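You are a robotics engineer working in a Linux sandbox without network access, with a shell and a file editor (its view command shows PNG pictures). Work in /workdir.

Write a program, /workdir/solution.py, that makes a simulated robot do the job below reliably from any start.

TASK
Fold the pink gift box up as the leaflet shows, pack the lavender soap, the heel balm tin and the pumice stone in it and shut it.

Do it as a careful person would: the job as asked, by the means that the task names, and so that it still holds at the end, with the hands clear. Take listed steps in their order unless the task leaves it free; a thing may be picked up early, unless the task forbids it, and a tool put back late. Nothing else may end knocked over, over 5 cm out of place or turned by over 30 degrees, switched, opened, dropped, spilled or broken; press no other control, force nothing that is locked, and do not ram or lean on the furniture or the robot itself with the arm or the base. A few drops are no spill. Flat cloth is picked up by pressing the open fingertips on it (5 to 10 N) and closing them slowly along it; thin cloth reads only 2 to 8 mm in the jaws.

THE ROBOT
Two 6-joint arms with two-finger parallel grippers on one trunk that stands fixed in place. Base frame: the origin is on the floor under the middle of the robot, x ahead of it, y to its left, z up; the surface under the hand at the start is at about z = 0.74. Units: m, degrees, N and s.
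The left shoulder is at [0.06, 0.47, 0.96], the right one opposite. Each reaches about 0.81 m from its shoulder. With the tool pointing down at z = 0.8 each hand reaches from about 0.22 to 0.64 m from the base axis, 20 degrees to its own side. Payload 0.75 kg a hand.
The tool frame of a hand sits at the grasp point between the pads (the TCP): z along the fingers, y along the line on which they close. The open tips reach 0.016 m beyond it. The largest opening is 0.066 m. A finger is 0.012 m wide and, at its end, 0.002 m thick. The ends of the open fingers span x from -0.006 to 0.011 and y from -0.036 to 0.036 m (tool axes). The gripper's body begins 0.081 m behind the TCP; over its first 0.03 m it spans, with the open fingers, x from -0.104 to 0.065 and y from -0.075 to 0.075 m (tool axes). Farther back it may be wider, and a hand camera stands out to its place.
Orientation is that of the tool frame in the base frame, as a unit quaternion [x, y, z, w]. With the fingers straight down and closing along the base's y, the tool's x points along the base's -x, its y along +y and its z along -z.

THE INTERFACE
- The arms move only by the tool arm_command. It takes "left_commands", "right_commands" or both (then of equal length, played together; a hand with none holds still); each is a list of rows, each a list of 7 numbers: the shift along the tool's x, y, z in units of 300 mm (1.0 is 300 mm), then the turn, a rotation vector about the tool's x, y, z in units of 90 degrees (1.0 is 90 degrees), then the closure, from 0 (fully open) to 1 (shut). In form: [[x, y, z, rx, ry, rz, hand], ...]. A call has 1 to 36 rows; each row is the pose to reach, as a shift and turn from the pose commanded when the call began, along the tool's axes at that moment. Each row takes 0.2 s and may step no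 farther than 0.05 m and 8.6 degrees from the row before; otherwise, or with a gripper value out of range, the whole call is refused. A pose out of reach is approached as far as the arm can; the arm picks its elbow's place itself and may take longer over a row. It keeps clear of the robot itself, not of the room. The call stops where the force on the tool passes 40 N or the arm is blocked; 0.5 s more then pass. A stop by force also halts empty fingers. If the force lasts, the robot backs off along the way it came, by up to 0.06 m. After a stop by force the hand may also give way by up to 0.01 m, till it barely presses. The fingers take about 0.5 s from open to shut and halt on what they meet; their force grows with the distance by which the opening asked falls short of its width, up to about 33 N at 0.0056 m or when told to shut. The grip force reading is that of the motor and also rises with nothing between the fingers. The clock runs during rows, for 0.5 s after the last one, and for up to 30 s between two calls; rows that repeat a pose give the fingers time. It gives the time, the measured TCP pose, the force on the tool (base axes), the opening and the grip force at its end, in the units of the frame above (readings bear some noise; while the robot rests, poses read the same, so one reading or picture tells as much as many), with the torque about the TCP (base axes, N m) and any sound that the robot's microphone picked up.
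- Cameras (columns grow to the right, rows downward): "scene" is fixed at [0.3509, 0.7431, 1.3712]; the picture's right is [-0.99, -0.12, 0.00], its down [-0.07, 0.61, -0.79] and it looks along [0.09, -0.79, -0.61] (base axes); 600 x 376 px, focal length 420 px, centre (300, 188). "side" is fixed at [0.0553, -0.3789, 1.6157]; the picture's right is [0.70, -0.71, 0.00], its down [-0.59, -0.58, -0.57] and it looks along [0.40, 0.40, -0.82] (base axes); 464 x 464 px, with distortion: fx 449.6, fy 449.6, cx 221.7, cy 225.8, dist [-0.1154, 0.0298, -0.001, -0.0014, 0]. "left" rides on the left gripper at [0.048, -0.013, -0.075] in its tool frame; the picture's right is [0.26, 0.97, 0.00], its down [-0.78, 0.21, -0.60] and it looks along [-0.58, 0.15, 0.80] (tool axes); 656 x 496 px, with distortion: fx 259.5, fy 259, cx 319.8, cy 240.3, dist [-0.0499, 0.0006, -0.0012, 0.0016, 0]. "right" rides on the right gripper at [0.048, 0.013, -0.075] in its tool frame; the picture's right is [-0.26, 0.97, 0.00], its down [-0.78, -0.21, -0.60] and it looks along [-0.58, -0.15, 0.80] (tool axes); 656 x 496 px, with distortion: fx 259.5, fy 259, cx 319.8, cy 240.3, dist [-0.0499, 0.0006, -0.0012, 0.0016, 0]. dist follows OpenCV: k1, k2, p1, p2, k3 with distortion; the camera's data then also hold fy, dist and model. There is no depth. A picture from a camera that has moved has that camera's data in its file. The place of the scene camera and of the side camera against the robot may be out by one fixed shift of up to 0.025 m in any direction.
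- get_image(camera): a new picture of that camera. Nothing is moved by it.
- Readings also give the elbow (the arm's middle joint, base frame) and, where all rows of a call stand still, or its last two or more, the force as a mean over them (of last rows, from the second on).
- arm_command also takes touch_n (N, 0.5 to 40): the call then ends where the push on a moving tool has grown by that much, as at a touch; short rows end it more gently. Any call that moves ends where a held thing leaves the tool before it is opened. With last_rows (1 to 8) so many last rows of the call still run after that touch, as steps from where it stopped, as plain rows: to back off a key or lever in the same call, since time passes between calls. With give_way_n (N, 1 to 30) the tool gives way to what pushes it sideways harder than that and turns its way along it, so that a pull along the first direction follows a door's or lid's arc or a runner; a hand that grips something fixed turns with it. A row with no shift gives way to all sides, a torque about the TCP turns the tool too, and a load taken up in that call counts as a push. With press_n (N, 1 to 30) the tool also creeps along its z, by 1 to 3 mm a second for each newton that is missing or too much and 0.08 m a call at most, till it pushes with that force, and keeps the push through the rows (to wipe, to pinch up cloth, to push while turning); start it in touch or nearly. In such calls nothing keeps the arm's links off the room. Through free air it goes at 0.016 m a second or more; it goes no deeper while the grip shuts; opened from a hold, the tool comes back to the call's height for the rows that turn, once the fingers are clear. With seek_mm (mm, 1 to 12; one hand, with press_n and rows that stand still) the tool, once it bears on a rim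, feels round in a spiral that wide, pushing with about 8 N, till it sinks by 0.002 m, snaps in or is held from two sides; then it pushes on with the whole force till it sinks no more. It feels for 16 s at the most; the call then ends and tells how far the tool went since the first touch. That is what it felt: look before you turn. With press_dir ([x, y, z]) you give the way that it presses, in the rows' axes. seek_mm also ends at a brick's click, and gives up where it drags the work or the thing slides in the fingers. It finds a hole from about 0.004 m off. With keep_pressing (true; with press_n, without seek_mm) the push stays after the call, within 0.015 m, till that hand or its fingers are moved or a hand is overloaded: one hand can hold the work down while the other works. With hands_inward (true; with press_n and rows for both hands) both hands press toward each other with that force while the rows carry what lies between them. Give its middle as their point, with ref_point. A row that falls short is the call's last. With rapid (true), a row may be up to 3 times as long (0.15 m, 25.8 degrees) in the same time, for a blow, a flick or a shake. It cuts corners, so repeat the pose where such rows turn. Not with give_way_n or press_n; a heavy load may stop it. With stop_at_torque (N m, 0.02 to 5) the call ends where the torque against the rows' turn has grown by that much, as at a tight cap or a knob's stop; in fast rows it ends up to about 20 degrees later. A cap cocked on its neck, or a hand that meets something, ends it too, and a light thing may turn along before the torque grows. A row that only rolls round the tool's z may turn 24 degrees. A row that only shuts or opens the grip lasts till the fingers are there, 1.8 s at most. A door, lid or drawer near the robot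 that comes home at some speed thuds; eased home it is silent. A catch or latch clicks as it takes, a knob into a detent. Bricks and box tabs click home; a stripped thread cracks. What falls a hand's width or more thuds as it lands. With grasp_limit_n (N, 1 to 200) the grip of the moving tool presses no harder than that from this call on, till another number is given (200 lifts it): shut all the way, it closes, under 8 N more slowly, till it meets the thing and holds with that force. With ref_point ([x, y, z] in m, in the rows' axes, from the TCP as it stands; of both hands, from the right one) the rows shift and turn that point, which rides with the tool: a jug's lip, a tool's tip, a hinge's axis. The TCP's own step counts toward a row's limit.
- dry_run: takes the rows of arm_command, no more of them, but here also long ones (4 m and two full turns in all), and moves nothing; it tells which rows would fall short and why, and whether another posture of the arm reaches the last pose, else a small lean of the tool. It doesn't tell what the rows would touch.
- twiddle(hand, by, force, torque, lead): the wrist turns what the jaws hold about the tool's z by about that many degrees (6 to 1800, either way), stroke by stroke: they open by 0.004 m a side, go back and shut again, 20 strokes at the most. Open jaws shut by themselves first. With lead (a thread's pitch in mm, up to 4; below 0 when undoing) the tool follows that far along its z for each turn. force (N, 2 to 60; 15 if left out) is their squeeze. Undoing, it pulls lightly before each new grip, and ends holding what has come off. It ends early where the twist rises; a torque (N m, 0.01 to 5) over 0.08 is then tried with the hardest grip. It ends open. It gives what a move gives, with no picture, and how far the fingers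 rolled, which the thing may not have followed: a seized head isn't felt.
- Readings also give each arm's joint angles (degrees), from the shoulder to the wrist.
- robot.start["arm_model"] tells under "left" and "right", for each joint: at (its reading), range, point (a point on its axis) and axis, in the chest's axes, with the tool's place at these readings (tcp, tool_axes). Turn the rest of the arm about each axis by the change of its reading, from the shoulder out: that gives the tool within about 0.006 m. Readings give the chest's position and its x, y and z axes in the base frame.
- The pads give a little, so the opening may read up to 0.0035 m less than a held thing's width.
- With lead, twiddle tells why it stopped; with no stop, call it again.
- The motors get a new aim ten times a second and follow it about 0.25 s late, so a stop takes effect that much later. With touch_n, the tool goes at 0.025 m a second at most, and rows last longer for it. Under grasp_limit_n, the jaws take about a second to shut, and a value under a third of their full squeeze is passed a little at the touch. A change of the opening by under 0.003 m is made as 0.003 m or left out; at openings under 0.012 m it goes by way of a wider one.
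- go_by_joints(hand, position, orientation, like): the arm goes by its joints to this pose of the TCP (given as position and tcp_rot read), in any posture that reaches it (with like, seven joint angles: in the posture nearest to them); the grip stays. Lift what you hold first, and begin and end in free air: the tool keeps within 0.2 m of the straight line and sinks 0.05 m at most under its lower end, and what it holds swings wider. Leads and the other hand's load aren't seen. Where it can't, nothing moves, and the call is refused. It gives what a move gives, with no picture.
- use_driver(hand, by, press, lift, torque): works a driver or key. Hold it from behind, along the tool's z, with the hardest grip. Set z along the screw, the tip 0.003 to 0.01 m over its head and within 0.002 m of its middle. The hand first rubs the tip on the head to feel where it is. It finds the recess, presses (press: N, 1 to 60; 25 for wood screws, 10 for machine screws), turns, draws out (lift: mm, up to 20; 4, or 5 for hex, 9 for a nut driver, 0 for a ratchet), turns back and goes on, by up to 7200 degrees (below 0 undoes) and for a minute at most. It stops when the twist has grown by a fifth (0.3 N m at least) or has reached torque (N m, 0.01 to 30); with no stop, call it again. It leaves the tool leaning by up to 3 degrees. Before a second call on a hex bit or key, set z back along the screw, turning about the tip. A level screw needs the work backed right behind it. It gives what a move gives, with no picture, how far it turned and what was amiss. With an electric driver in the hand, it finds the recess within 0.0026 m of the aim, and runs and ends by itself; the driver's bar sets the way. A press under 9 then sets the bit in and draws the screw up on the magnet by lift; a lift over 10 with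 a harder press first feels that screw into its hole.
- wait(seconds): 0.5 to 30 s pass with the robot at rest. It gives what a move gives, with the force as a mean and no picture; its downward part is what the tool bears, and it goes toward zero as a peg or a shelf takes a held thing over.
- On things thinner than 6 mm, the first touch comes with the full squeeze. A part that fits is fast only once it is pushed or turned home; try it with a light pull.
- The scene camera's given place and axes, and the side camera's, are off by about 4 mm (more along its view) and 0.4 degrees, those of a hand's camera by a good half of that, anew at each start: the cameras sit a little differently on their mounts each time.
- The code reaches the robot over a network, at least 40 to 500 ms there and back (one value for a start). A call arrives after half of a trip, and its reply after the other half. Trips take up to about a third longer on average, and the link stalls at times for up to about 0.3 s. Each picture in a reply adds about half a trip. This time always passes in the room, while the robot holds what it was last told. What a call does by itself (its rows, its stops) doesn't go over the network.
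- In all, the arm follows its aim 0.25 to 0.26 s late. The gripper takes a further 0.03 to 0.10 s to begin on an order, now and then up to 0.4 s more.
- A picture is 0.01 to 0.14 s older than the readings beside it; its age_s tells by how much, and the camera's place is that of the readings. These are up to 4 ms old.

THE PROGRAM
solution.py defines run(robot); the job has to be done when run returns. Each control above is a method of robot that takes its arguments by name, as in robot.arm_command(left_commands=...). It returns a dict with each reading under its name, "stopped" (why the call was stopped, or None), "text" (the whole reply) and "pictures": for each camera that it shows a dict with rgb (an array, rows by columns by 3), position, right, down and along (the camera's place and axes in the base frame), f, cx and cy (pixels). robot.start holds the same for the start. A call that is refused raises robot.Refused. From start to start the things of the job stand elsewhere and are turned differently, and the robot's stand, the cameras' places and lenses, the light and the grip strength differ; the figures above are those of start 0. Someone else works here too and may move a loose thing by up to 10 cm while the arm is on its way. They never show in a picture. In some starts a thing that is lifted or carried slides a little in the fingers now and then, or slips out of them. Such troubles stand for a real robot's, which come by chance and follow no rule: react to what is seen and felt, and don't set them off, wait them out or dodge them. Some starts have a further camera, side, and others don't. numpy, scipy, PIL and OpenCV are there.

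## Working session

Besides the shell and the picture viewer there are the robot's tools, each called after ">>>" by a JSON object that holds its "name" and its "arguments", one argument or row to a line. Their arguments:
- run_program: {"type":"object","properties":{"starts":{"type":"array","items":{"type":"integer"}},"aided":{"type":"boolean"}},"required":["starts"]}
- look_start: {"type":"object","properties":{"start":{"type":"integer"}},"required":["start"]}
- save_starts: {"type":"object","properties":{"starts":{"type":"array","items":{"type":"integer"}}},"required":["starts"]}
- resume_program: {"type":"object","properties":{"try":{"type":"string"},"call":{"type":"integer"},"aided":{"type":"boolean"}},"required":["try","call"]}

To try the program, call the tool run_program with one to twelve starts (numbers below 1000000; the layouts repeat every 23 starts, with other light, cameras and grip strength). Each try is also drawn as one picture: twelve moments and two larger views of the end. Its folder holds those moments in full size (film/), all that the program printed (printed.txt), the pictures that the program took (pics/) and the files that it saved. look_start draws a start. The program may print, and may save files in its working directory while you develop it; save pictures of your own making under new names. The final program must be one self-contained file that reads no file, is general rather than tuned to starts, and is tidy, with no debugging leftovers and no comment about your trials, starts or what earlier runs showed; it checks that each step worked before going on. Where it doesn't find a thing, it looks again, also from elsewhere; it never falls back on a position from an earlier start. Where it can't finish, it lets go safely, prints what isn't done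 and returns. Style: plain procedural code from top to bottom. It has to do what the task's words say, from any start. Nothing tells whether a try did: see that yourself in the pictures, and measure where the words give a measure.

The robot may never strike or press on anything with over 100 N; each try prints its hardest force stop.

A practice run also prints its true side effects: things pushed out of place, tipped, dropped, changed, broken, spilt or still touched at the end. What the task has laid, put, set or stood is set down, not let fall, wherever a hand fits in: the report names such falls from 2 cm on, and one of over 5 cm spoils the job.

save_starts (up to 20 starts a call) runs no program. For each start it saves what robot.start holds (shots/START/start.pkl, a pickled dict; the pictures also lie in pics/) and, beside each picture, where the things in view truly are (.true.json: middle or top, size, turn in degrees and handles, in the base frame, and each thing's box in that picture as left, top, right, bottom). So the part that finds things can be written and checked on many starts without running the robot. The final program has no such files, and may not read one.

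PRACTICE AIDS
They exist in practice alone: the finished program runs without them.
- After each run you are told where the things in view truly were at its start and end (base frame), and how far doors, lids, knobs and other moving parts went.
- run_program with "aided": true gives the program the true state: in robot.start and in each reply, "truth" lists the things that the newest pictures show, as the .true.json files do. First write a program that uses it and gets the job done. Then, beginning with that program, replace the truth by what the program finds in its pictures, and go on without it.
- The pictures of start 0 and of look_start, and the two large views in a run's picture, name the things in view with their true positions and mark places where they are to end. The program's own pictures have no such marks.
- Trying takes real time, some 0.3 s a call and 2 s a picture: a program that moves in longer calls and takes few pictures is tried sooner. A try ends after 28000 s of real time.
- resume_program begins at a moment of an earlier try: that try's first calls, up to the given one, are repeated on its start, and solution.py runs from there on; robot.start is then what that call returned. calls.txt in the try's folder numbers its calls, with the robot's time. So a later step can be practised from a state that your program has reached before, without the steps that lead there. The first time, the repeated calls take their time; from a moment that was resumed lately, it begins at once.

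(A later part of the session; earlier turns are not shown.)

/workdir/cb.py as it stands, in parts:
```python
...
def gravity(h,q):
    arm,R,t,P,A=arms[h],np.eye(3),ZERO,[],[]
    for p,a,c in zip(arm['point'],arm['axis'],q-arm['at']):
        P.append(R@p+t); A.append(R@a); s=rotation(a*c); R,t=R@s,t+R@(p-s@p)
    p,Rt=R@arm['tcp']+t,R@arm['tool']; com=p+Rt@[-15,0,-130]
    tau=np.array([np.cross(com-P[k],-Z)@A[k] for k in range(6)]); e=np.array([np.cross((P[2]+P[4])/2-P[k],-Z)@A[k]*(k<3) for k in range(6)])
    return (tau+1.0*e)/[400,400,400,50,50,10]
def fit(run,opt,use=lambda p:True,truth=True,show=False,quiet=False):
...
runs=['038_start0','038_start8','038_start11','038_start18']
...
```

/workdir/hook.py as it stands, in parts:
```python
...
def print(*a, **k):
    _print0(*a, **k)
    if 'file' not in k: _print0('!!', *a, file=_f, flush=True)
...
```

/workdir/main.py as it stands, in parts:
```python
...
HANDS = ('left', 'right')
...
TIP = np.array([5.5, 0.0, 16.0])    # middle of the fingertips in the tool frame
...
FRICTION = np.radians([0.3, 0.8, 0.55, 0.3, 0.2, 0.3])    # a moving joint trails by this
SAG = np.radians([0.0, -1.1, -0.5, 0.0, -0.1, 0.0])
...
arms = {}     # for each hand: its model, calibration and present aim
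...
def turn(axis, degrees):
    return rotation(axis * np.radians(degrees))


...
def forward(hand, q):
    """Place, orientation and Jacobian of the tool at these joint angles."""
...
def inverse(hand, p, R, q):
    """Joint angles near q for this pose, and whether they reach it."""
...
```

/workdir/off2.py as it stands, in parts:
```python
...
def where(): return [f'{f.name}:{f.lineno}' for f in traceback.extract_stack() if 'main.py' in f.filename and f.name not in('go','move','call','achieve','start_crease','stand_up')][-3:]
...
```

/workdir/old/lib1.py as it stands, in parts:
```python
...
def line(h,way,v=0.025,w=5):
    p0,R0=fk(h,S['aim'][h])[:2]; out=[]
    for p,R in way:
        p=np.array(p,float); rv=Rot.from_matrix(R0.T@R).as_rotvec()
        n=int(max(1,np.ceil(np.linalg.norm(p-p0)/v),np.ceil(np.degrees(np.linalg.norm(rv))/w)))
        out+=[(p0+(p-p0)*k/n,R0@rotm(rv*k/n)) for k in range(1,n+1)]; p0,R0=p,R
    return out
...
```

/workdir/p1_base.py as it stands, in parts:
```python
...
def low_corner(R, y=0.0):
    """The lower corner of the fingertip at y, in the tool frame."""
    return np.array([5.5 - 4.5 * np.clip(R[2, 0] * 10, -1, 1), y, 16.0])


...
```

```bash
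cd /workdir; cat > cc.py <<'E'
from cb import *
for run in runs[1:2]:
    D=pickle.load(open(f'v/ca_{run}.pkl','rb')); hist=pickle.load(open(f'runs/{run}/looks.pkl','rb'))['hist']; arms.update(D['arms']); m=''
    for p in D['pics']:
        H=[x for x in hist if x[0]==p['hand']]; q=H[np.argmin([np.abs(x[3]-p['q']).max() for x in H])][3]
        a,b=forward(p['hand'],q),forward(p['hand'],p['q']); m+=f" {p['n']}{p['hand'][0]}{a[1].T@(b[0]-a[0])}"
    print(m[:900])
# calibration from the first ten views only, against the fit of everything
for opt in ({'s':3},{'s':6},{'s':3,'m':2},{'s':3,'x':'flex'}):
  print(opt)
  for run in runs:
    A=fit(run,{'x':'flex'},quiet=True); B=fit(run,opt,lambda p:p['look']<0,False,quiet=True); m=''
    bA,bB=A['pose']+A['box'][0],B['pose']+B['box'][0]; T=turn(Z,bA[2]-bB[2])
    for h in HANDS:
        E=[]
        for x in A['hist']:
            if x[0]!=h or forward(h,x[3])[0][2]>800: continue
            g=gravity(h,x[3]); pa,Ra,_=forward(h,x[3]+A[h][:6]+A[h][12:]*g); pb,Rb,_=forward(h,x[3]+B[h][:6]+B[h][12:]*g*('x' in opt))
            E.append(T@(pb+Rb@TIP-[*bB[:2],0])+[*bA[:2],0]-pa-Ra@TIP)
        m+=f' {h} mean {np.mean(E,0)} max {np.abs(E).max(0)}'
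    print('  ',B['box'][0],m)
E
time python3 cc.py
```

```text
 2l[-0.3 -0.  -0. ] 3r[-0.5  0.2  0.8] 4l[-0.5 -0.1  0.1] 5l[-0.4 -0.  -0.1] 6l[-0.2  0.3 -0.3] 7l[-0.3 -0.3 -0.1] 8l[ 0.6 -0.4 -0.3] 9r[-0.5  0.2  0. ] 10r[-0.5  0.2  0.5] 11r[-0.4 -0.2 -0.2] 12r[ 0.1 -0.3 -0.5] 13r[ 0.4  0.2 -0.5] 16l[-0.6 -0.  -0.1] 17r[-0.1 -0.  -0. ] 19l[-0.  -0.3 -0.1] 20r[ 1.8  0.5 -2.4] 22l[ 0.1 -0.1 -0.2] 23r[-0.8  0.7  1.2] 25l[-0.1 -0.2 -0. ] 26r[-0.1  0.9  0.5] 28l[-0.5  0.2 -0.5] 30r[-0.1  0.9  0.5] 32l[-0.2  0.1 -0.3] 33r[ 2.  -0.3  1.3] 35l[ 0.1 -0.4 -0.3] 36r[-1.4  1.2 -0.1] 38l[-0.   0.1 -0.5] 39r[ 0.7  0.1 -0.2] 41l[-0.4  0.2 -0.5] 43r[ 0.9  0.1 -0.3] 45l[ 0.1 -0.1 -0.1] 46r[ 1.5 -0.2  1.7] 48l[ 0.3 -0.1 -0.1] 49r[-0.5  0.1  0.3] 51l[-0.2 -0.1 -0.3] 52r[0.4 0.  0.4] 54r[ 0.2  0.3 -0.1] 56l[-0.2 -0.1 -0.3] 58l[-0.3  0.4 -0.8] 59r[-0.5  0.1  0. ] 61l[ 0.  -0.  -0.3] 62r[-0.6  0.2  0.3] 64l[ 0.  -0.3 -0.3] 65r[ 0.2 -0.2 -0.1] 67l[-0.1 -0.4  0. ] 69r[ 0.2 -
{'s': 3}
   [0.  0.7 1. ]  left mean [-0.1 -1.   0.3] max [1.  2.  0.9] right mean [-0.9  0.1 -0.8] max [1.3 1.1 1.1]
   [ 0.8 -3.9 -0.8]  left mean [ 0.3  0.5 -0.4] max [0.9 2.7 1.7] right mean [-0.1  0.7  0.6] max [0.2 2.3 1. ]
   [ 3.5 -0.8 -0.5]  left mean [-0.7  1.3 -1.4] max [1.6 2.9 1.9] right mean [-0.9  0.4  0. ] max [1.3 0.7 0.3]
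   [-0.  -3.8 -0.6]  left mean [-0.3 -0.4 -0.6] max [0.8 2.3 1. ] right mean [ 0.8 -0.1  1.4] max [1.  1.6 1.7]
{'s': 6}
   [1.3 1.2 1.1]  left mean [-0.  -1.   0.2] max [1.3 1.7 0.7] right mean [-1.2  0.1 -0.8] max [1.6 2.1 1.1]
   [ 0.6 -3.7 -0.7]  left mean [ 0.6  0.4 -0.2] max [1.2 2.4 1.5] right mean [0.1 0.4 0.5] max [0.4 1.9 0.9]
   [ 3.4 -1.  -0.5]  left mean [-0.7  1.4 -1.4] max [1.6 3.2 2. ] right mean [-0.8  0.4  0. ] max [1.2 0.8 0.2]
   [-0.3 -4.  -0.5]  left mean [-0.1 -0.4 -0.1] max [0.7 2.2 0.7] right mean [ 0.9 -0.   1.4] max [1.1 1.6 1.7]
{'s': 3, 'm': 2}
   [0.8 0.1 1. ]  left mean [-0.4 -0.6  0.4] max [1.2 1.5 0.9] right mean [-1.1  0.4 -2.1] max [1.6 1.3 2.7]
   [ 1.4 -4.2 -0.8]  left mean [0.2 1.2 0.1] max [0.9 3.  1.4] right mean [0.  0.3 1.4] max [0.5 2.  1.6]
   [ 3.6 -0.4 -0.5]  left mean [-0.8  1.2 -1.2] max [1.7 2.8 1.8] right mean [-1.   0.1  1. ] max [1.2 0.3 1.3]
   [ 0.9 -1.9 -0.5]  left mean [-0.1 -1.  -1.8] max [0.7 3.1 2. ] right mean [ 0.3 -0.5  2.3] max [0.5 1.1 2.6]
{'s': 3, 'x': 'flex'}
   [-0.1  0.   1. ]  left mean [ 0.2 -0.9  0.7] max [1.4 1.9 0.8] right mean [-1.   0.2 -0.7] max [1.6 0.9 1.3]
   [ 0.5 -4.1 -0.9]  left mean [ 0.1  0.5 -0.6] max [0.7 2.6 1.8] right mean [0.6 0.4 0.5] max [0.8 1.9 0.9]
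   [ 3.8 -1.2 -0.6]  left mean [-0.7  1.6 -1.3] max [1.9 3.4 2.5] right mean [-0.4  0.4 -0. ] max [1.  0.7 0.1]
   [-0.2 -1.8 -0.6]  left mean [-0.6 -1.1 -0.4] max [1.1 2.7 0.6] right mean [ 1.3 -0.5  1. ] max [1.8 1.3 1.2]
real	0m39.166s
user	0m57.683s
sys	0m0.292s
```

```bash
cd /workdir; cat > hs.py <<'E'
exec(open('p1_base.py').read())
import pickle,sys
np.set_printoptions(linewidth=200,suppress=True,precision=1)
for run in sys.argv[1:]:
    D=pickle.load(open(f'runs/{run}/looks.pkl','rb')); arms.update(D['arms']); print(run)
    for k,(h,aim,cmd,q,F,push,lag) in enumerate(D['hist']):
        if abs(push[2]+6)<.01:
            o=arms[h]['offset']; p,R,_=forward(h,q+o); a,Ra,_=forward(h,aim+o); print(k,h[0],'tip',p+R@low_corner(R),'err',p+R@TIP-a-Ra@TIP,'F',F,'dq',np.degrees(q-aim))
E
python3 hs.py 038_start0 038_start8 | head -40; ./L 038_start8 150 | grep -E "drag|survey" | head -12;  ./L 038_start11 170 | grep -E "tip_blank|survey" | sed -n 2,30p
```

```text
038_start0
14 l tip [398.8 220.  742.5] err [ 0.2  1.2 -0.5] F [ 0.6  1.3 11.2] dq [-0.1 -0.   0.2  0.1 -0.2 -0.5]
15 r tip [387.7 -58.6 742.7] err [-2.6 -1.5 -0.3] F [-5.  -7.6 17.1] dq [ 0.  -0.2  0.4  0.2  0.3 -0.3]
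16 l tip [353.9 202.9 742.3] err [-1.1  2.9 -0.7] F [ 4.2 -1.3  0.2] dq [-0.1 -0.1  0.5 -0.7 -0.2  0.5]
17 r tip [438.9 -53.6 742.3] err [-8.3  6.5 -0.8] F [-7.9 -3.2 13.3] dq [ 0.9  0.2 -0.2  0.5  0.6 -0.3]
24 l tip [387.7 215.  742.1] err [-2.3 -0.4 -0.9] F [ 3.1 -2.6 12.5] dq [ 0.2 -0.1  0.5  0.3 -0.5 -0.4]
25 r tip [386.8 -47.6 742.6] err [-3.1 -0.4 -0.5] F [-1.  -3.2 14.6] dq [ 0.2 -0.2  0.3  0.   0.1  0.1]
26 l tip [361.2 203.6 742.3] err [-0.9  3.6 -0.7] F [ 3.8 -1.5  1.8] dq [-0.1 -0.1  0.3 -1.1  0.1  0.9]
27 r tip [391.1 -54.9 742.6] err [-7.9  5.1 -0.4] F [0.8 5.8 6.7] dq [ 0.9 -0.1  0.3  0.7 -0.1 -0.3]
49 l tip [388.8 205.5 742.4] err [-0.9  0.5 -0.6] F [ 1.5  0.6 11.1] dq [ 0.  -0.   0.3  0.2 -0.4 -0. ]
50 r tip [385.8 -53.8 742.4] err [-4.1  1.9 -0.6] F [-3.7 -1.8 14. ] dq [ 0.4 -0.1  0.4  0.5 -0.4 -0.3]
51 l tip [374.8 203.3 742.6] err [ 0.3  3.3 -0.4] F [ 4.8 -1.4 -0.5] dq [-0.3 -0.2  0.5 -0.4 -0.3  0.5]
52 r tip [386.  -54.4 742.6] err [-7.2  5.7 -0.4] F [ 1.3  4.  10.4] dq [ 0.9  0.1 -0.   0.4  0.1 -0.2]
038_start8
14 l tip [367.2 109.4 741.9] err [-1.2  0.2 -1.1] F [-0.9  1.7 15.9] dq [ 0.   0.1  0.1  0.2 -0.1 -0.4]
15 r tip [ 388.7 -151.4  745.7] err [-1.6  1.6  2.8] F [-2.9 -3.3 17.9] dq [ 0.3 -0.5  0.3 -0.4 -0.1  0.6]
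16 l tip [450.2 194.8 741.7] err [-4.8 -5.2 -1.3] F [-6.4 -0.1 10. ] dq [ 0.8  0.2 -0.2 -0.   0.4  0.3]
17 r tip [423.5 -66.6 745.9] err [ 8.4 -6.6  3. ] F [ -5.  -10.6  18.2] dq [-1.  -0.3 -0.2 -0.7  0.5  0.3]
24 l tip [390.4 179.5 742.1] err [-0.6  1.1 -0.9] F [-1.5  2.3 13.3] dq [-0.1  0.   0.3  0.2 -0.2 -0.3]
25 r tip [387.7 -80.2 745.7] err [-3.1  2.4  2.7] F [-2.2 -3.3 17.3] dq [ 0.4 -0.4  0.1  0.   0.3  0.1]
26 l tip [402.7 192.1 741.9] err [-7.5 -8.  -1.1] F [-8.1  0.  13.4] dq [ 1.2  0.1  0.1  0.8  0.1 -0.3]
27 r tip [394.8 -64.7 745.8] err [ 7.  -4.8  2.8] F [-3.6 -8.6 17.3] dq [-0.9 -0.2 -0.3 -0.5  0.6  0.3]
50 l tip [389.3 189.7 742.1] err [-1.3 -0.2 -0.9] F [-0.3  2.1 13.1] dq [ 0.2  0.   0.3 -0.1 -0.4  0.2]
51 r tip [389.  -69.5 745.7] err [-1.8  1.3  2.7] F [-1.9 -2.6 16.8] dq [ 0.2 -0.5  0.5  0.6 -0.3 -0.7]
52 l tip [392.  193.4 741.9] err [-7.4 -6.7 -1.1] F [-5.7 -2.1 13.6] dq [ 1.1  0.1 -0.   0.6  0.4 -0.3]
53 r tip [389.8 -66.2 746. ] err [ 7.5 -6.2  3. ] F [ -4.6 -10.5  17.7] dq [-1.  -0.4  0.1 -0.3  0.2  0. ]
76 l tip [389.2 192.2 742.1] err [-1.6 -0.5 -1. ] F [-0.2  0.  10.9] dq [ 0.1  0.1  0.2  0.3 -0.1 -0.2]
77 r tip [387.8 -66.9 745.6] err [-2.9  1.2  2.6] F [-7.2 -7.  22.4] dq [ 0.3 -0.5  0.4  0.3  0.1 -0.4]
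78 l tip [389.7 193.8 741.9] err [-7.2 -6.3 -1.1] F [-5.2 -1.2 12.7] dq [1.1 0.1 0.1 0.2 0.3 0.2]
79 r tip [387.7 -66.7 745.9] err [ 9.7 -6.7  2.9] F [ 4.2 -2.4 11.1] dq [-1.2 -0.3 -0.1 -0.9  0.2  0.6]
102 l tip [390.  195.8 742.2] err [ 0.2  0.5 -0.9] F [-0.2  1.6 12.7] dq [-0.1  0.1  0.   0.1 -0.2 -0.1]
103 r tip [388.7 -64.4 745.8] err [-1.   0.9  2.8] F [-4.  -6.1 17.9] dq [ 0.1 -0.4  0.2  0.3 -0.  -0.2]
104 l tip [389.9 195.6 742.2] err [-1.9 -0.4 -0.8] F [-0.7  0.6 12.4] dq [ 0.1  0.   0.1  0.3  0.  -0.3]
105 r tip [378.6 -66.1 746.3] err [ 5.3 -2.1  3.3] F [4.8 3.1 2.9] dq [-0.6 -0.3 -0.1  0.3  0.  -0.6]
 0 drag [357.2 -58.1 13.5] err [1.2 -6.1 -0.5] 296/0.99 
 1 survey [398.5 18.6 4.9] err [1.5 -6.4 -0.1] 323/0.97 
 2 drag [399.4 18.6 4.9] err [2.4 -6.4 -0.1] 337/0.99 
 3 survey [406 31.3 3.3] err [1 -6.7 -0.7] 318/0.98 
 6 survey [406.1 31.1 3.8] err [1.1 -6.9 -0.2] 305/0.98 fs=6(6)
 7 drag [406.8 30.5 3.8] err [1.8 -7.5 -0.2] 335/1.00 
 8 survey [407.5 35.2 3.3] err [1.5 -6.8 -0.7] 306/0.99 
 11 survey [409.6 33.9 4.1] err [0.6 -7.1 -0.9] 302/0.98 fs=17(16)
 12 drag [410.4 33.6 4.1] err [1.4 -7.4 -0.9] 300/0.93 ffe=-10(0) fbe=-11(1)
 13 survey [408.9 34.6 3.8] err [0.9 -6.4 -0.2] 288/0.93 ffe=-7(0) fbe=-10(1)
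 16 survey [411.5 36.9 4] err [2.5 -6.1 -1] 321/0.93 fs=89(86) ffe=-12(-12) fbe=-12(-12)
 17 drag [411.3 36.4 4] err [2.3 -6.6 -1] 324/0.94 
 3 survey [407.3 37.5 2.9] err [4.3 -4.5 -1.1] 311/0.99 
  53 tip_blank/pin l tip [101.2 36.4 11.2] err [-1.8 0.5 -3.2] F [1.3 -1.1 2.5] w=0.0 fs=0 [403 42 4]
  55 tip_blank/pin l tip [100.4 37.3 -0.1] err [-2.5 1.3 -4.5] F [-8.9 7 24.6] w=0.0 fs=-0 [403 42 4]
 5 tip_blank [407.4 38 2.8] err [4.4 -4 -1.2] 188/1.00 
  58 tip_blank/swing r tip [-111.9 -25.9 105.7] err [-0.9 -0.1 -1.7] F [-3 -7.6 1.3] w=65.9 fs=-0 [403 42 4]
  59 fold_sides/tip_blank r tip [-112.6 -27.2 9.7] err [-1.5 -1.4 -3.7] F [0.3 -0.8 2.4] w=65.9 fs=-0 [403 42 4]
  60 tip_blank/settle r tip [-113.8 -26.1 9.9] err [-2.7 -0.5 -3.5] F [-0.7 0.5 1.2] w=65.9 fs=-0 [403 42 4]
  61 tip_blank/settle r tip [-113.3 -26.2 9.9] err [-2.2 -0.5 -3.5] F [1.6 2.7 -1.1] w=65.9 fs=-0 [403 42 4]
  62 tip_blank/settle r tip [-113.4 -27.3 9.7] err [-2.3 -1.5 -3.7] F [0 0.1 -1.7] w=65.9 fs=-0 [403 42 4]
  63 fold_sides/tip_blank r tip [-111.9 -25.9 9] err [-0.9 -0.2 3.5] F [-2.1 -6.1 12.9] w=65.9 fs=-0 [403 42 4]
  64 fold_sides/tip_blank r tip [-105.6 -29 9.5] err [6.3 -2.8 0.5] F [-2.3 4.3 0.6] w=65.9 fs=-0 [403 42 4]
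  66 fold_sides/tip_blank r tip [-95.6 -28.8 66.7] err [1.7 0.3 -0.6] F [1.9 0.9 2.1] w=65.9 fs=1 [405 40 5]
  67 tip_blank/lift l tip [101.4 39.8 100.7] err [-0.2 1.8 -3.6] F [-0.5 0.4 -3.9] w=0.0 fs=5 [405 40 5]
  68 fold_sides/tip_blank r tip [-124.2 -26.5 106.3] err [-3.1 -0.9 -1.2] F [0.2 -0.8 -4.3] w=65.9 fs=5 [405 40 5]
 6 survey [409.1 35.6 4.1] err [4.1 -4.4 -0.9] 305/0.99 fs=5(5)
 8 survey [409.6 36.7 4.1] err [4.6 -4.3 -0.9] 304/0.97 
  87 tip_blank/pin l tip [99.1 34 10.4] err [-3.6 -2 -3.9] F [0.4 -1.5 1.9] w=0.0 fs=5 [405 41 5]
  89 tip_blank/pin l tip [102.1 36.4 -0.2] err [-1 0.6 -4.5] F [0.8 -1.8 20.8] w=0.0 fs=2 [405 41 5]
 10 tip_blank [410.3 37.5 3.9] err [5.3 -3.5 -1.1] 171/0.96 
  92 tip_blank/swing r tip [-111.4 -23.9 107.6] err [-0.6 1.8 0.2] F [-2.7 -5.7 1.7] w=65.7 fs=2 [405 41 5]
  93 fold_sides/tip_blank r tip [-112.6 -25.9 11.6] err [-1.6 -0.2 -1.8] F [0.5 1.1 2.1] w=65.7 fs=2 [405 41 5]
  94 tip_blank/settle r tip [-113 -26.1 11.4] err [-2 -0.4 -2] F [-0.9 0 1.7] w=65.7 fs=2 [405 41 5]
  95 tip_blank/settle r tip [-113.8 -25.7 11.3] err [-2.7 -0.2 -2.2] F [-3.3 -4.4 3.1] w=65.7 fs=2 [405 41 5]
  96 tip_blank/settle r tip [-112.5 -27.4 11.3] err [-1.3 -1.7 -2.2] F [-3.6 -5.1 1.6] w=65.7 fs=2 [405 41 5]
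  97 fold_sides/tip_blank r tip [-111.6 -26.7 8.9] err [-0.5 -1 3.5] F [-3.3 -8 16.9] w=65.9 fs=2 [405 41 5]
  98 fold_sides/tip_blank r tip [-107.1 -29.6 9.1] err [4.6 -2.4 0.2] F [-2.5 -0.4 2.3] w=65.9 fs=2 [405 41 5]
  100 fold_sides/tip_blank r tip [-98.2 -30.2 67.3] err [0.5 -0.5 -0.3] F [0.4 1.1 1.9] w=65.7 fs=15 [409 41 6]
  101 tip_blank/lift l tip [100.7 39.2 102.5] err [-0.2 0.8 -1.9] F [-0.2 0.2 -3.5] w=0.0 fs=17 [407 41 5]
  102 fold_sides/tip_blank r tip [-122.4 -23.4 108.9] err [-1.6 2.3 1.4] F [0 -0.4 -3.6] w=65.7 fs=17 [407 41 5]
```

```bash
cd /workdir; cat > hs.py <<'E'
from cb import *
np.set_printoptions(linewidth=200,suppress=True,precision=2)
import matplotlib; matplotlib.use('Agg'); import matplotlib.pyplot as plt
fig,ax=plt.subplots(4,6,figsize=(18,10))
for r,run in enumerate(runs):
    D=pickle.load(open(f'runs/{run}/looks.pkl','rb')); arms.update(D['arms'])
    for hand,mk in zip(HANDS,'o+'):
        rows=[]
        for k,(h,aim,cmd,q,F,push,lag) in enumerate(D['hist']):
            if h!=hand or np.abs(push).max()>0 or forward(h,q)[0][2]<790: continue
            qc=inverse(h,*cmd,q)[0]; rows.append((np.degrees(qc-q),lag/FRICTION,gravity(h,q),np.degrees(q-aim)))
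        d,s,g,e=map(np.array,zip(*rows)); m=''
        for j in range(6):
            ok=np.abs(np.abs(s[:,j])-1)<0.15; A=np.column_stack([np.ones(len(s)),s[:,j]])[ok]; c=np.linalg.lstsq(A,d[ok,j],rcond=None)[0]; m+=f' [{c[0]:5.2f} {c[1]:4.2f} ±{(A@c-d[ok,j]).std():.2f}]'
            ax[r,j].scatter(g[ok,j] if j else s[ok,j]+np.random.randn(ok.sum())*.1,d[ok,j],c=np.where(s[ok,j]>0,'r','b'),marker=mk)
        print(run[4:],hand[0],m)
plt.tight_layout(); plt.savefig('v/a.png',dpi=80)
E
python3 hs.py
```

```text
Traceback (most recent call last):
  File "/workdir/hs.py", line 3, in <module>
    import matplotlib; matplotlib.use('Agg'); import matplotlib.pyplot as plt
    ^^^^^^^^^^^^^^^^^
ModuleNotFoundError: No module named 'matplotlib'
```

```bash
cd /workdir; cat > hs.py <<'E'
from cb import *
np.set_printoptions(linewidth=200,suppress=True,precision=2)
im=np.full((1000,1800,3),255,np.uint8)
for r,run in enumerate(runs):
    D=pickle.load(open(f'runs/{run}/looks.pkl','rb')); arms.update(D['arms'])
    for hand,mk in zip(HANDS,(-1,1)):
        rows=[]
        for k,(h,aim,cmd,q,F,push,lag) in enumerate(D['hist']):
            if h!=hand or np.abs(push).max()>0 or forward(h,q)[0][2]<790: continue
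            qc=inverse(h,*cmd,q)[0]; rows.append((np.degrees(qc-q),lag/FRICTION,gravity(h,q),np.degrees(q-aim)))
        d,s,g,e=map(np.array,zip(*rows)); m=''
        for j in range(6):
            ok=np.abs(np.abs(s[:,j])-1)<0.15; A=np.column_stack([np.ones(len(s)),s[:,j]])[ok]; c=np.linalg.lstsq(A,d[ok,j],rcond=None)[0]; m+=f' [{c[0]:5.2f} {c[1]:4.2f} ±{(A@c-d[ok,j]).std():.2f}]'
            x=g[ok,j] if j else s[ok,j]+np.random.randn(ok.sum())*.1; lo,hi=[(-2,2),(-3,3),(-2,2),(-2,2),(-2,2),(-2,2)][j]
            cv2.line(im,(300*j+10,250*r+125),(300*j+290,250*r+125),(200,200,200)); cv2.line(im,(300*j+150,250*r+75),(300*j+150,250*r+175),(200,200,200))
            for a,b,sg in zip(x,d[ok,j],s[ok,j]): cv2.circle(im,(int(300*j+150+140*a/hi),int(250*r+125-50*b)),3,(0,0,255) if sg>0 else (255,0,0),mk)
        print(run[4:],hand[0],m)
cv2.imwrite('v/a.png',im)
E
python3 hs.py
```

```text
start0 l  [-0.09 0.34 ±0.14] [-0.96 0.50 ±0.35] [-0.59 0.44 ±0.33] [ 0.11 0.18 ±0.15] [-0.03 0.18 ±0.29] [-0.05 0.38 ±0.20]
start0 r  [-0.06 0.15 ±0.12] [-1.08 0.72 ±0.25] [-0.61 0.47 ±0.27] [ 0.11 0.23 ±0.19] [-0.08 0.23 ±0.26] [-0.11 0.36 ±0.27]
start8 l  [-0.05 0.31 ±0.14] [-0.99 0.62 ±0.33] [-0.55 0.51 ±0.29] [ 0.01 0.19 ±0.19] [-0.02 0.18 ±0.21] [ 0.00 0.35 ±0.24]
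start8 r  [ 0.00 0.14 ±0.16] [-1.01 0.67 ±0.27] [-0.54 0.44 ±0.30] [ 0.14 0.12 ±0.20] [-0.21 0.25 ±0.24] [-0.06 0.38 ±0.29]
start11 l  [-0.04 0.29 ±0.20] [-0.94 0.62 ±0.37] [-0.57 0.50 ±0.37] [ 0.14 0.22 ±0.19] [-0.12 0.28 ±0.32] [-0.07 0.31 ±0.30]
start11 r  [-0.07 0.17 ±0.21] [-1.10 0.68 ±0.24] [-0.51 0.43 ±0.32] [ 0.11 0.15 ±0.19] [-0.17 0.21 ±0.29] [-0.04 0.38 ±0.27]
start18 l  [-0.10 0.27 ±0.22] [-1.08 0.50 ±0.35] [-0.45 0.49 ±0.41] [ 0.13 0.16 ±0.17] [-0.05 0.18 ±0.28] [-0.12 0.31 ±0.30]
start18 r  [-0.03 0.25 ±0.15] [-1.08 0.66 ±0.30] [-0.56 0.50 ±0.34] [ 0.18 0.08 ±0.21] [-0.10 0.19 ±0.30] [-0.08 0.21 ±0.33]
```

View /workdir/v/a.png

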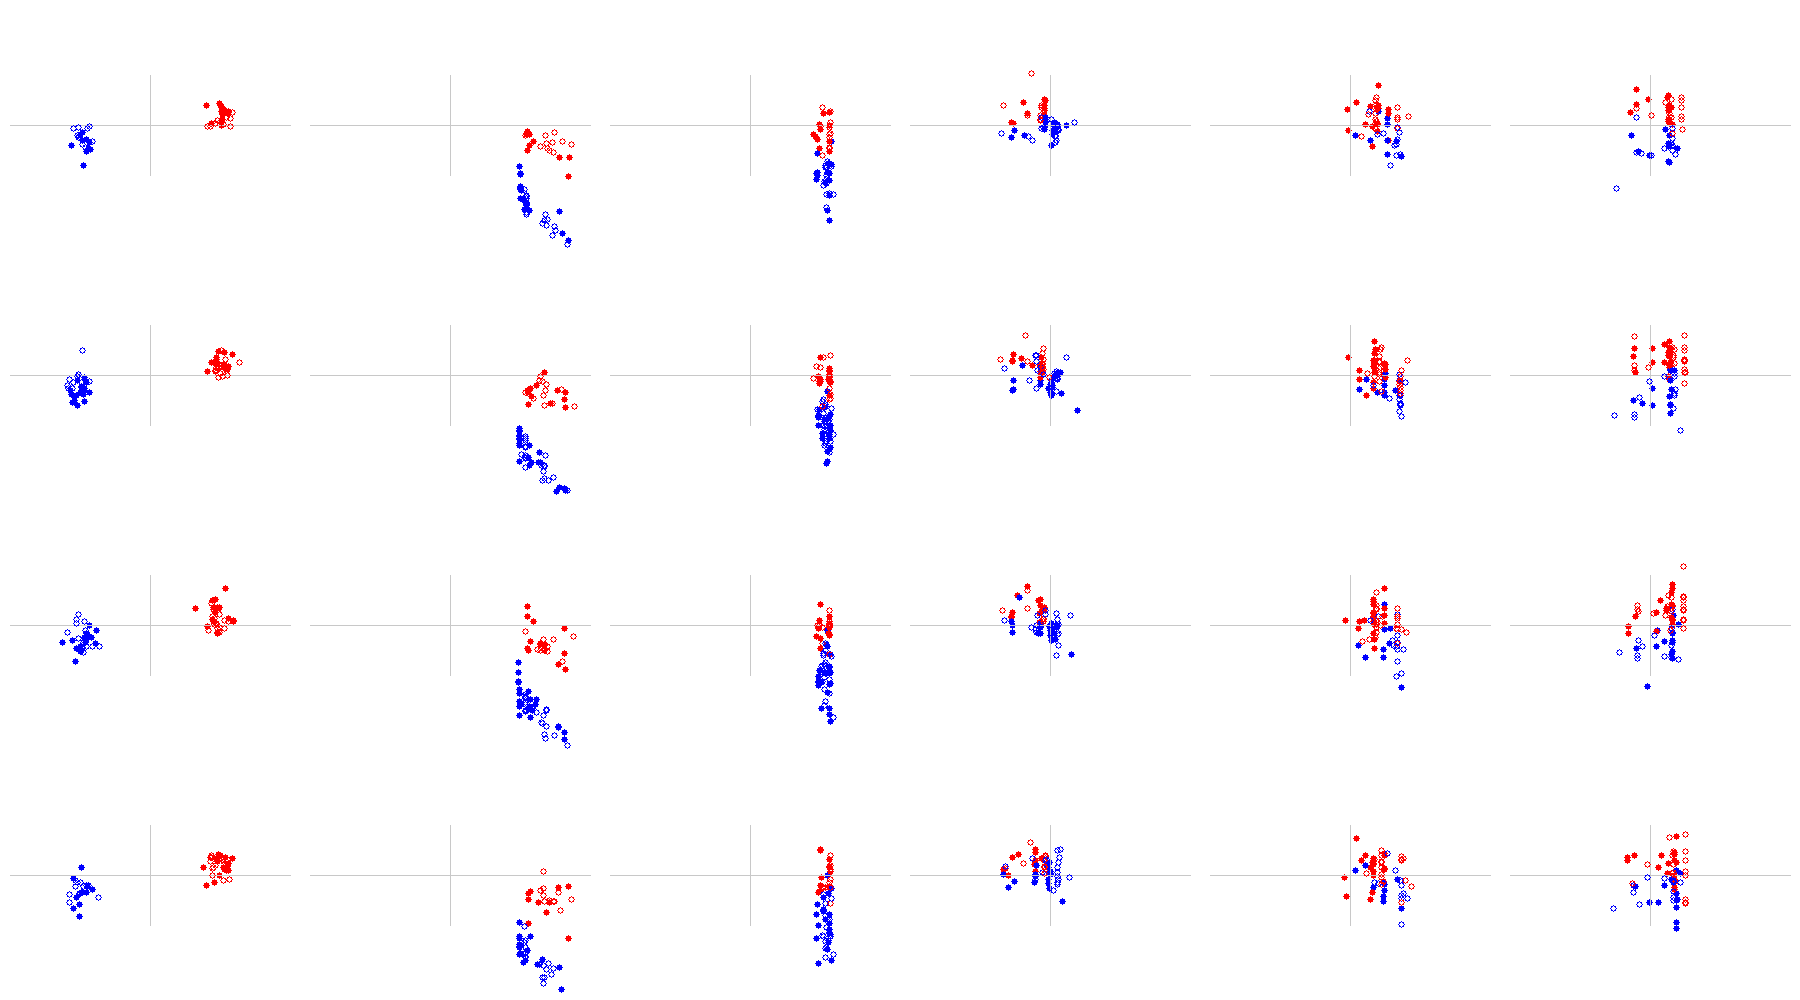

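```bash
cd /workdir; cat > hs.py <<'E'
from cb import *
np.set_printoptions(linewidth=200,suppress=True,precision=2)
rows=[]
for r,run in enumerate(runs):
    D=pickle.load(open(f'runs/{run}/looks.pkl','rb')); arms.update(D['arms']); last={}
    for k,(h,aim,cmd,q,F,push,lag) in enumerate(D['hist']):
        prev=last.get(h); last[h]=(aim,q)
        if prev is None or np.abs(push).max()>0 or forward(h,q)[0][2]<765 or np.abs(aim-prev[0]).max()<0.01: continue
        qc=inverse(h,*cmd,q)[0]; p,R,J=forward(h,q); P=[None]
        rows.append((np.degrees(qc-q),lag/FRICTION,gravity(h,q),J,np.degrees(aim-prev[0]),r*2+(h=='right'),k,q,p))
d,s,g,J,mv,grp,K,Q,P=map(np.array,zip(*rows)); s=np.clip(s,-1,1); print(len(d))
cart=lambda e:np.einsum('nij,nj->ni',J[:,:3],np.radians(e))
old=d-np.degrees(SAG+FRICTION*s); print('old',cart(old).mean(0),cart(old).std(0))
res=0*d
for j in range(6):
    A=np.column_stack([np.ones(len(s)),g[:,j],s[:,j],s[:,j]*np.abs(g[:,j])]); c=np.linalg.lstsq(A,d[:,j],rcond=None)[0]; res[:,j]=d[:,j]-A@c; print(j,c,res[:,j].std().round(2))
print('new',cart(res).std(0)); print(np.corrcoef(res.T))
same=grp[:,None]==grp[None]
for j in range(6):
    a=[(res[i,j],res[k,j]) for i in range(len(d)) for k in range(i) if same[i,k] and np.abs(Q[i]-Q[k]).max()<0.02 and np.abs(s[i]-s[k]).max()<0.3]
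    b=[(res[i,j],res[k,j]) for i in range(len(d)) for k in range(i) if not same[i,k] and grp[i]%2==grp[k]%2 and np.abs(Q[i]-Q[k]).max()<0.05 and np.abs(s[i]-s[k]).max()<0.3]
    print(j,'same pose again',len(a),np.corrcoef(np.array(a).T)[0,1].round(2),'other start',len(b),np.corrcoef(np.array(b).T)[0,1].round(2))
E
python3 hs.py
```

```text
280
old [ 0.5   0.2  -0.04] [1.49 1.5  2.57]
0 [-0.06  0.    0.23  0.  ] 0.18
1 [ 0.14 -0.64  0.02  0.36] 0.2
2 [ 0.04 -0.56  0.21  0.23] 0.35
3 [ 0.1  -0.13  0.14  0.08] 0.2
4 [ 0.02 -0.24  0.14  0.12] 0.28
5 [-0.07  0.13  0.36 -0.14] 0.29
new [1.3  1.3  1.12]
[[ 1.   -0.07 -0.02 -0.23 -0.06  0.4 ]
 [-0.07  1.   -0.76 -0.04  0.38  0.06]
 [-0.02 -0.76  1.    0.12 -0.72 -0.17]
 [-0.23 -0.04  0.12  1.   -0.08 -0.69]
 [-0.06  0.38 -0.72 -0.08  1.    0.07]
 [ 0.4   0.06 -0.17 -0.69  0.07  1.  ]]
0 same pose again 114 0.27 other start 189 0.23
1 same pose again 114 0.08 other start 189 0.04
2 same pose again 114 -0.01 other start 189 0.04
3 same pose again 114 0.25 other start 189 0.05
4 same pose again 114 0.14 other start 189 0.18
5 same pose again 114 0.06 other start 189 0.11
```

```bash
cd /workdir; cp p1_base.py old/p1_038.py; cp p2_vision.py old/p2_038.py; cp p3_ops.py old/p3_038.py; cat >> hs.py <<'E'
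print('hand lever only')
Rs=[forward('left',q)[1] for q in Q]; lever=[]
for r,run in enumerate(runs):
    arms.update(pickle.load(open(f'runs/{run}/looks.pkl','rb'))['arms'])
    for q,gp in zip(Q,grp):
        if gp//2==r: p,R,J1=forward(HANDS[gp%2],q); lever.append(J1[2]+np.cross(J1[3:].T,-130*R[:,2])[:,2])
lever=np.array(lever)/100; print(lever.mean(0),lever.std(0))
for j in range(6):
    A=np.column_stack([np.ones(len(s)),lever[:,j],s[:,j],s[:,j]*np.abs(lever[:,j])]); c=np.linalg.lstsq(A,d[:,j],rcond=None)[0]
    A2=A[:,1:]; c2=np.linalg.lstsq(A2,d[:,j],rcond=None)[0]; res[:,j]=d[:,j]-A2@c2; print(j,c,(d[:,j]-A@c).std().round(3),c2,res[:,j].std().round(3))
print('new',cart(res).mean(0),cart(res).std(0))
E
python3 hs.py | tail -9
```

```text
hand lever only
[ 0.   -4.57 -2.86  0.11 -0.14  0.  ] [0.   0.74 0.19 0.08 0.08 0.  ]
0 [-0.06  0.    0.23  0.  ] 0.181 [0.   0.22 0.  ] 0.181
1 [ 0.28  0.3  -0.07  0.17] 0.207 [ 0.24 -0.15  0.18] 0.21
2 [0.08 0.22 0.31 0.05] 0.348 [0.2  0.33 0.04] 0.348
3 [ 0.09  0.33  0.17 -0.08] 0.204 [0.87 0.12 0.19] 0.208
4 [0.03 0.86 0.17 0.1 ] 0.279 [0.7  0.19 0.02] 0.28
5 [  -0.06   86.1     0.36 -330.53] 0.286 [ -36.43    0.36 -327.  ] 0.287
new [0.32 0.14 0.  ] [1.31 1.32 1.18]
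```

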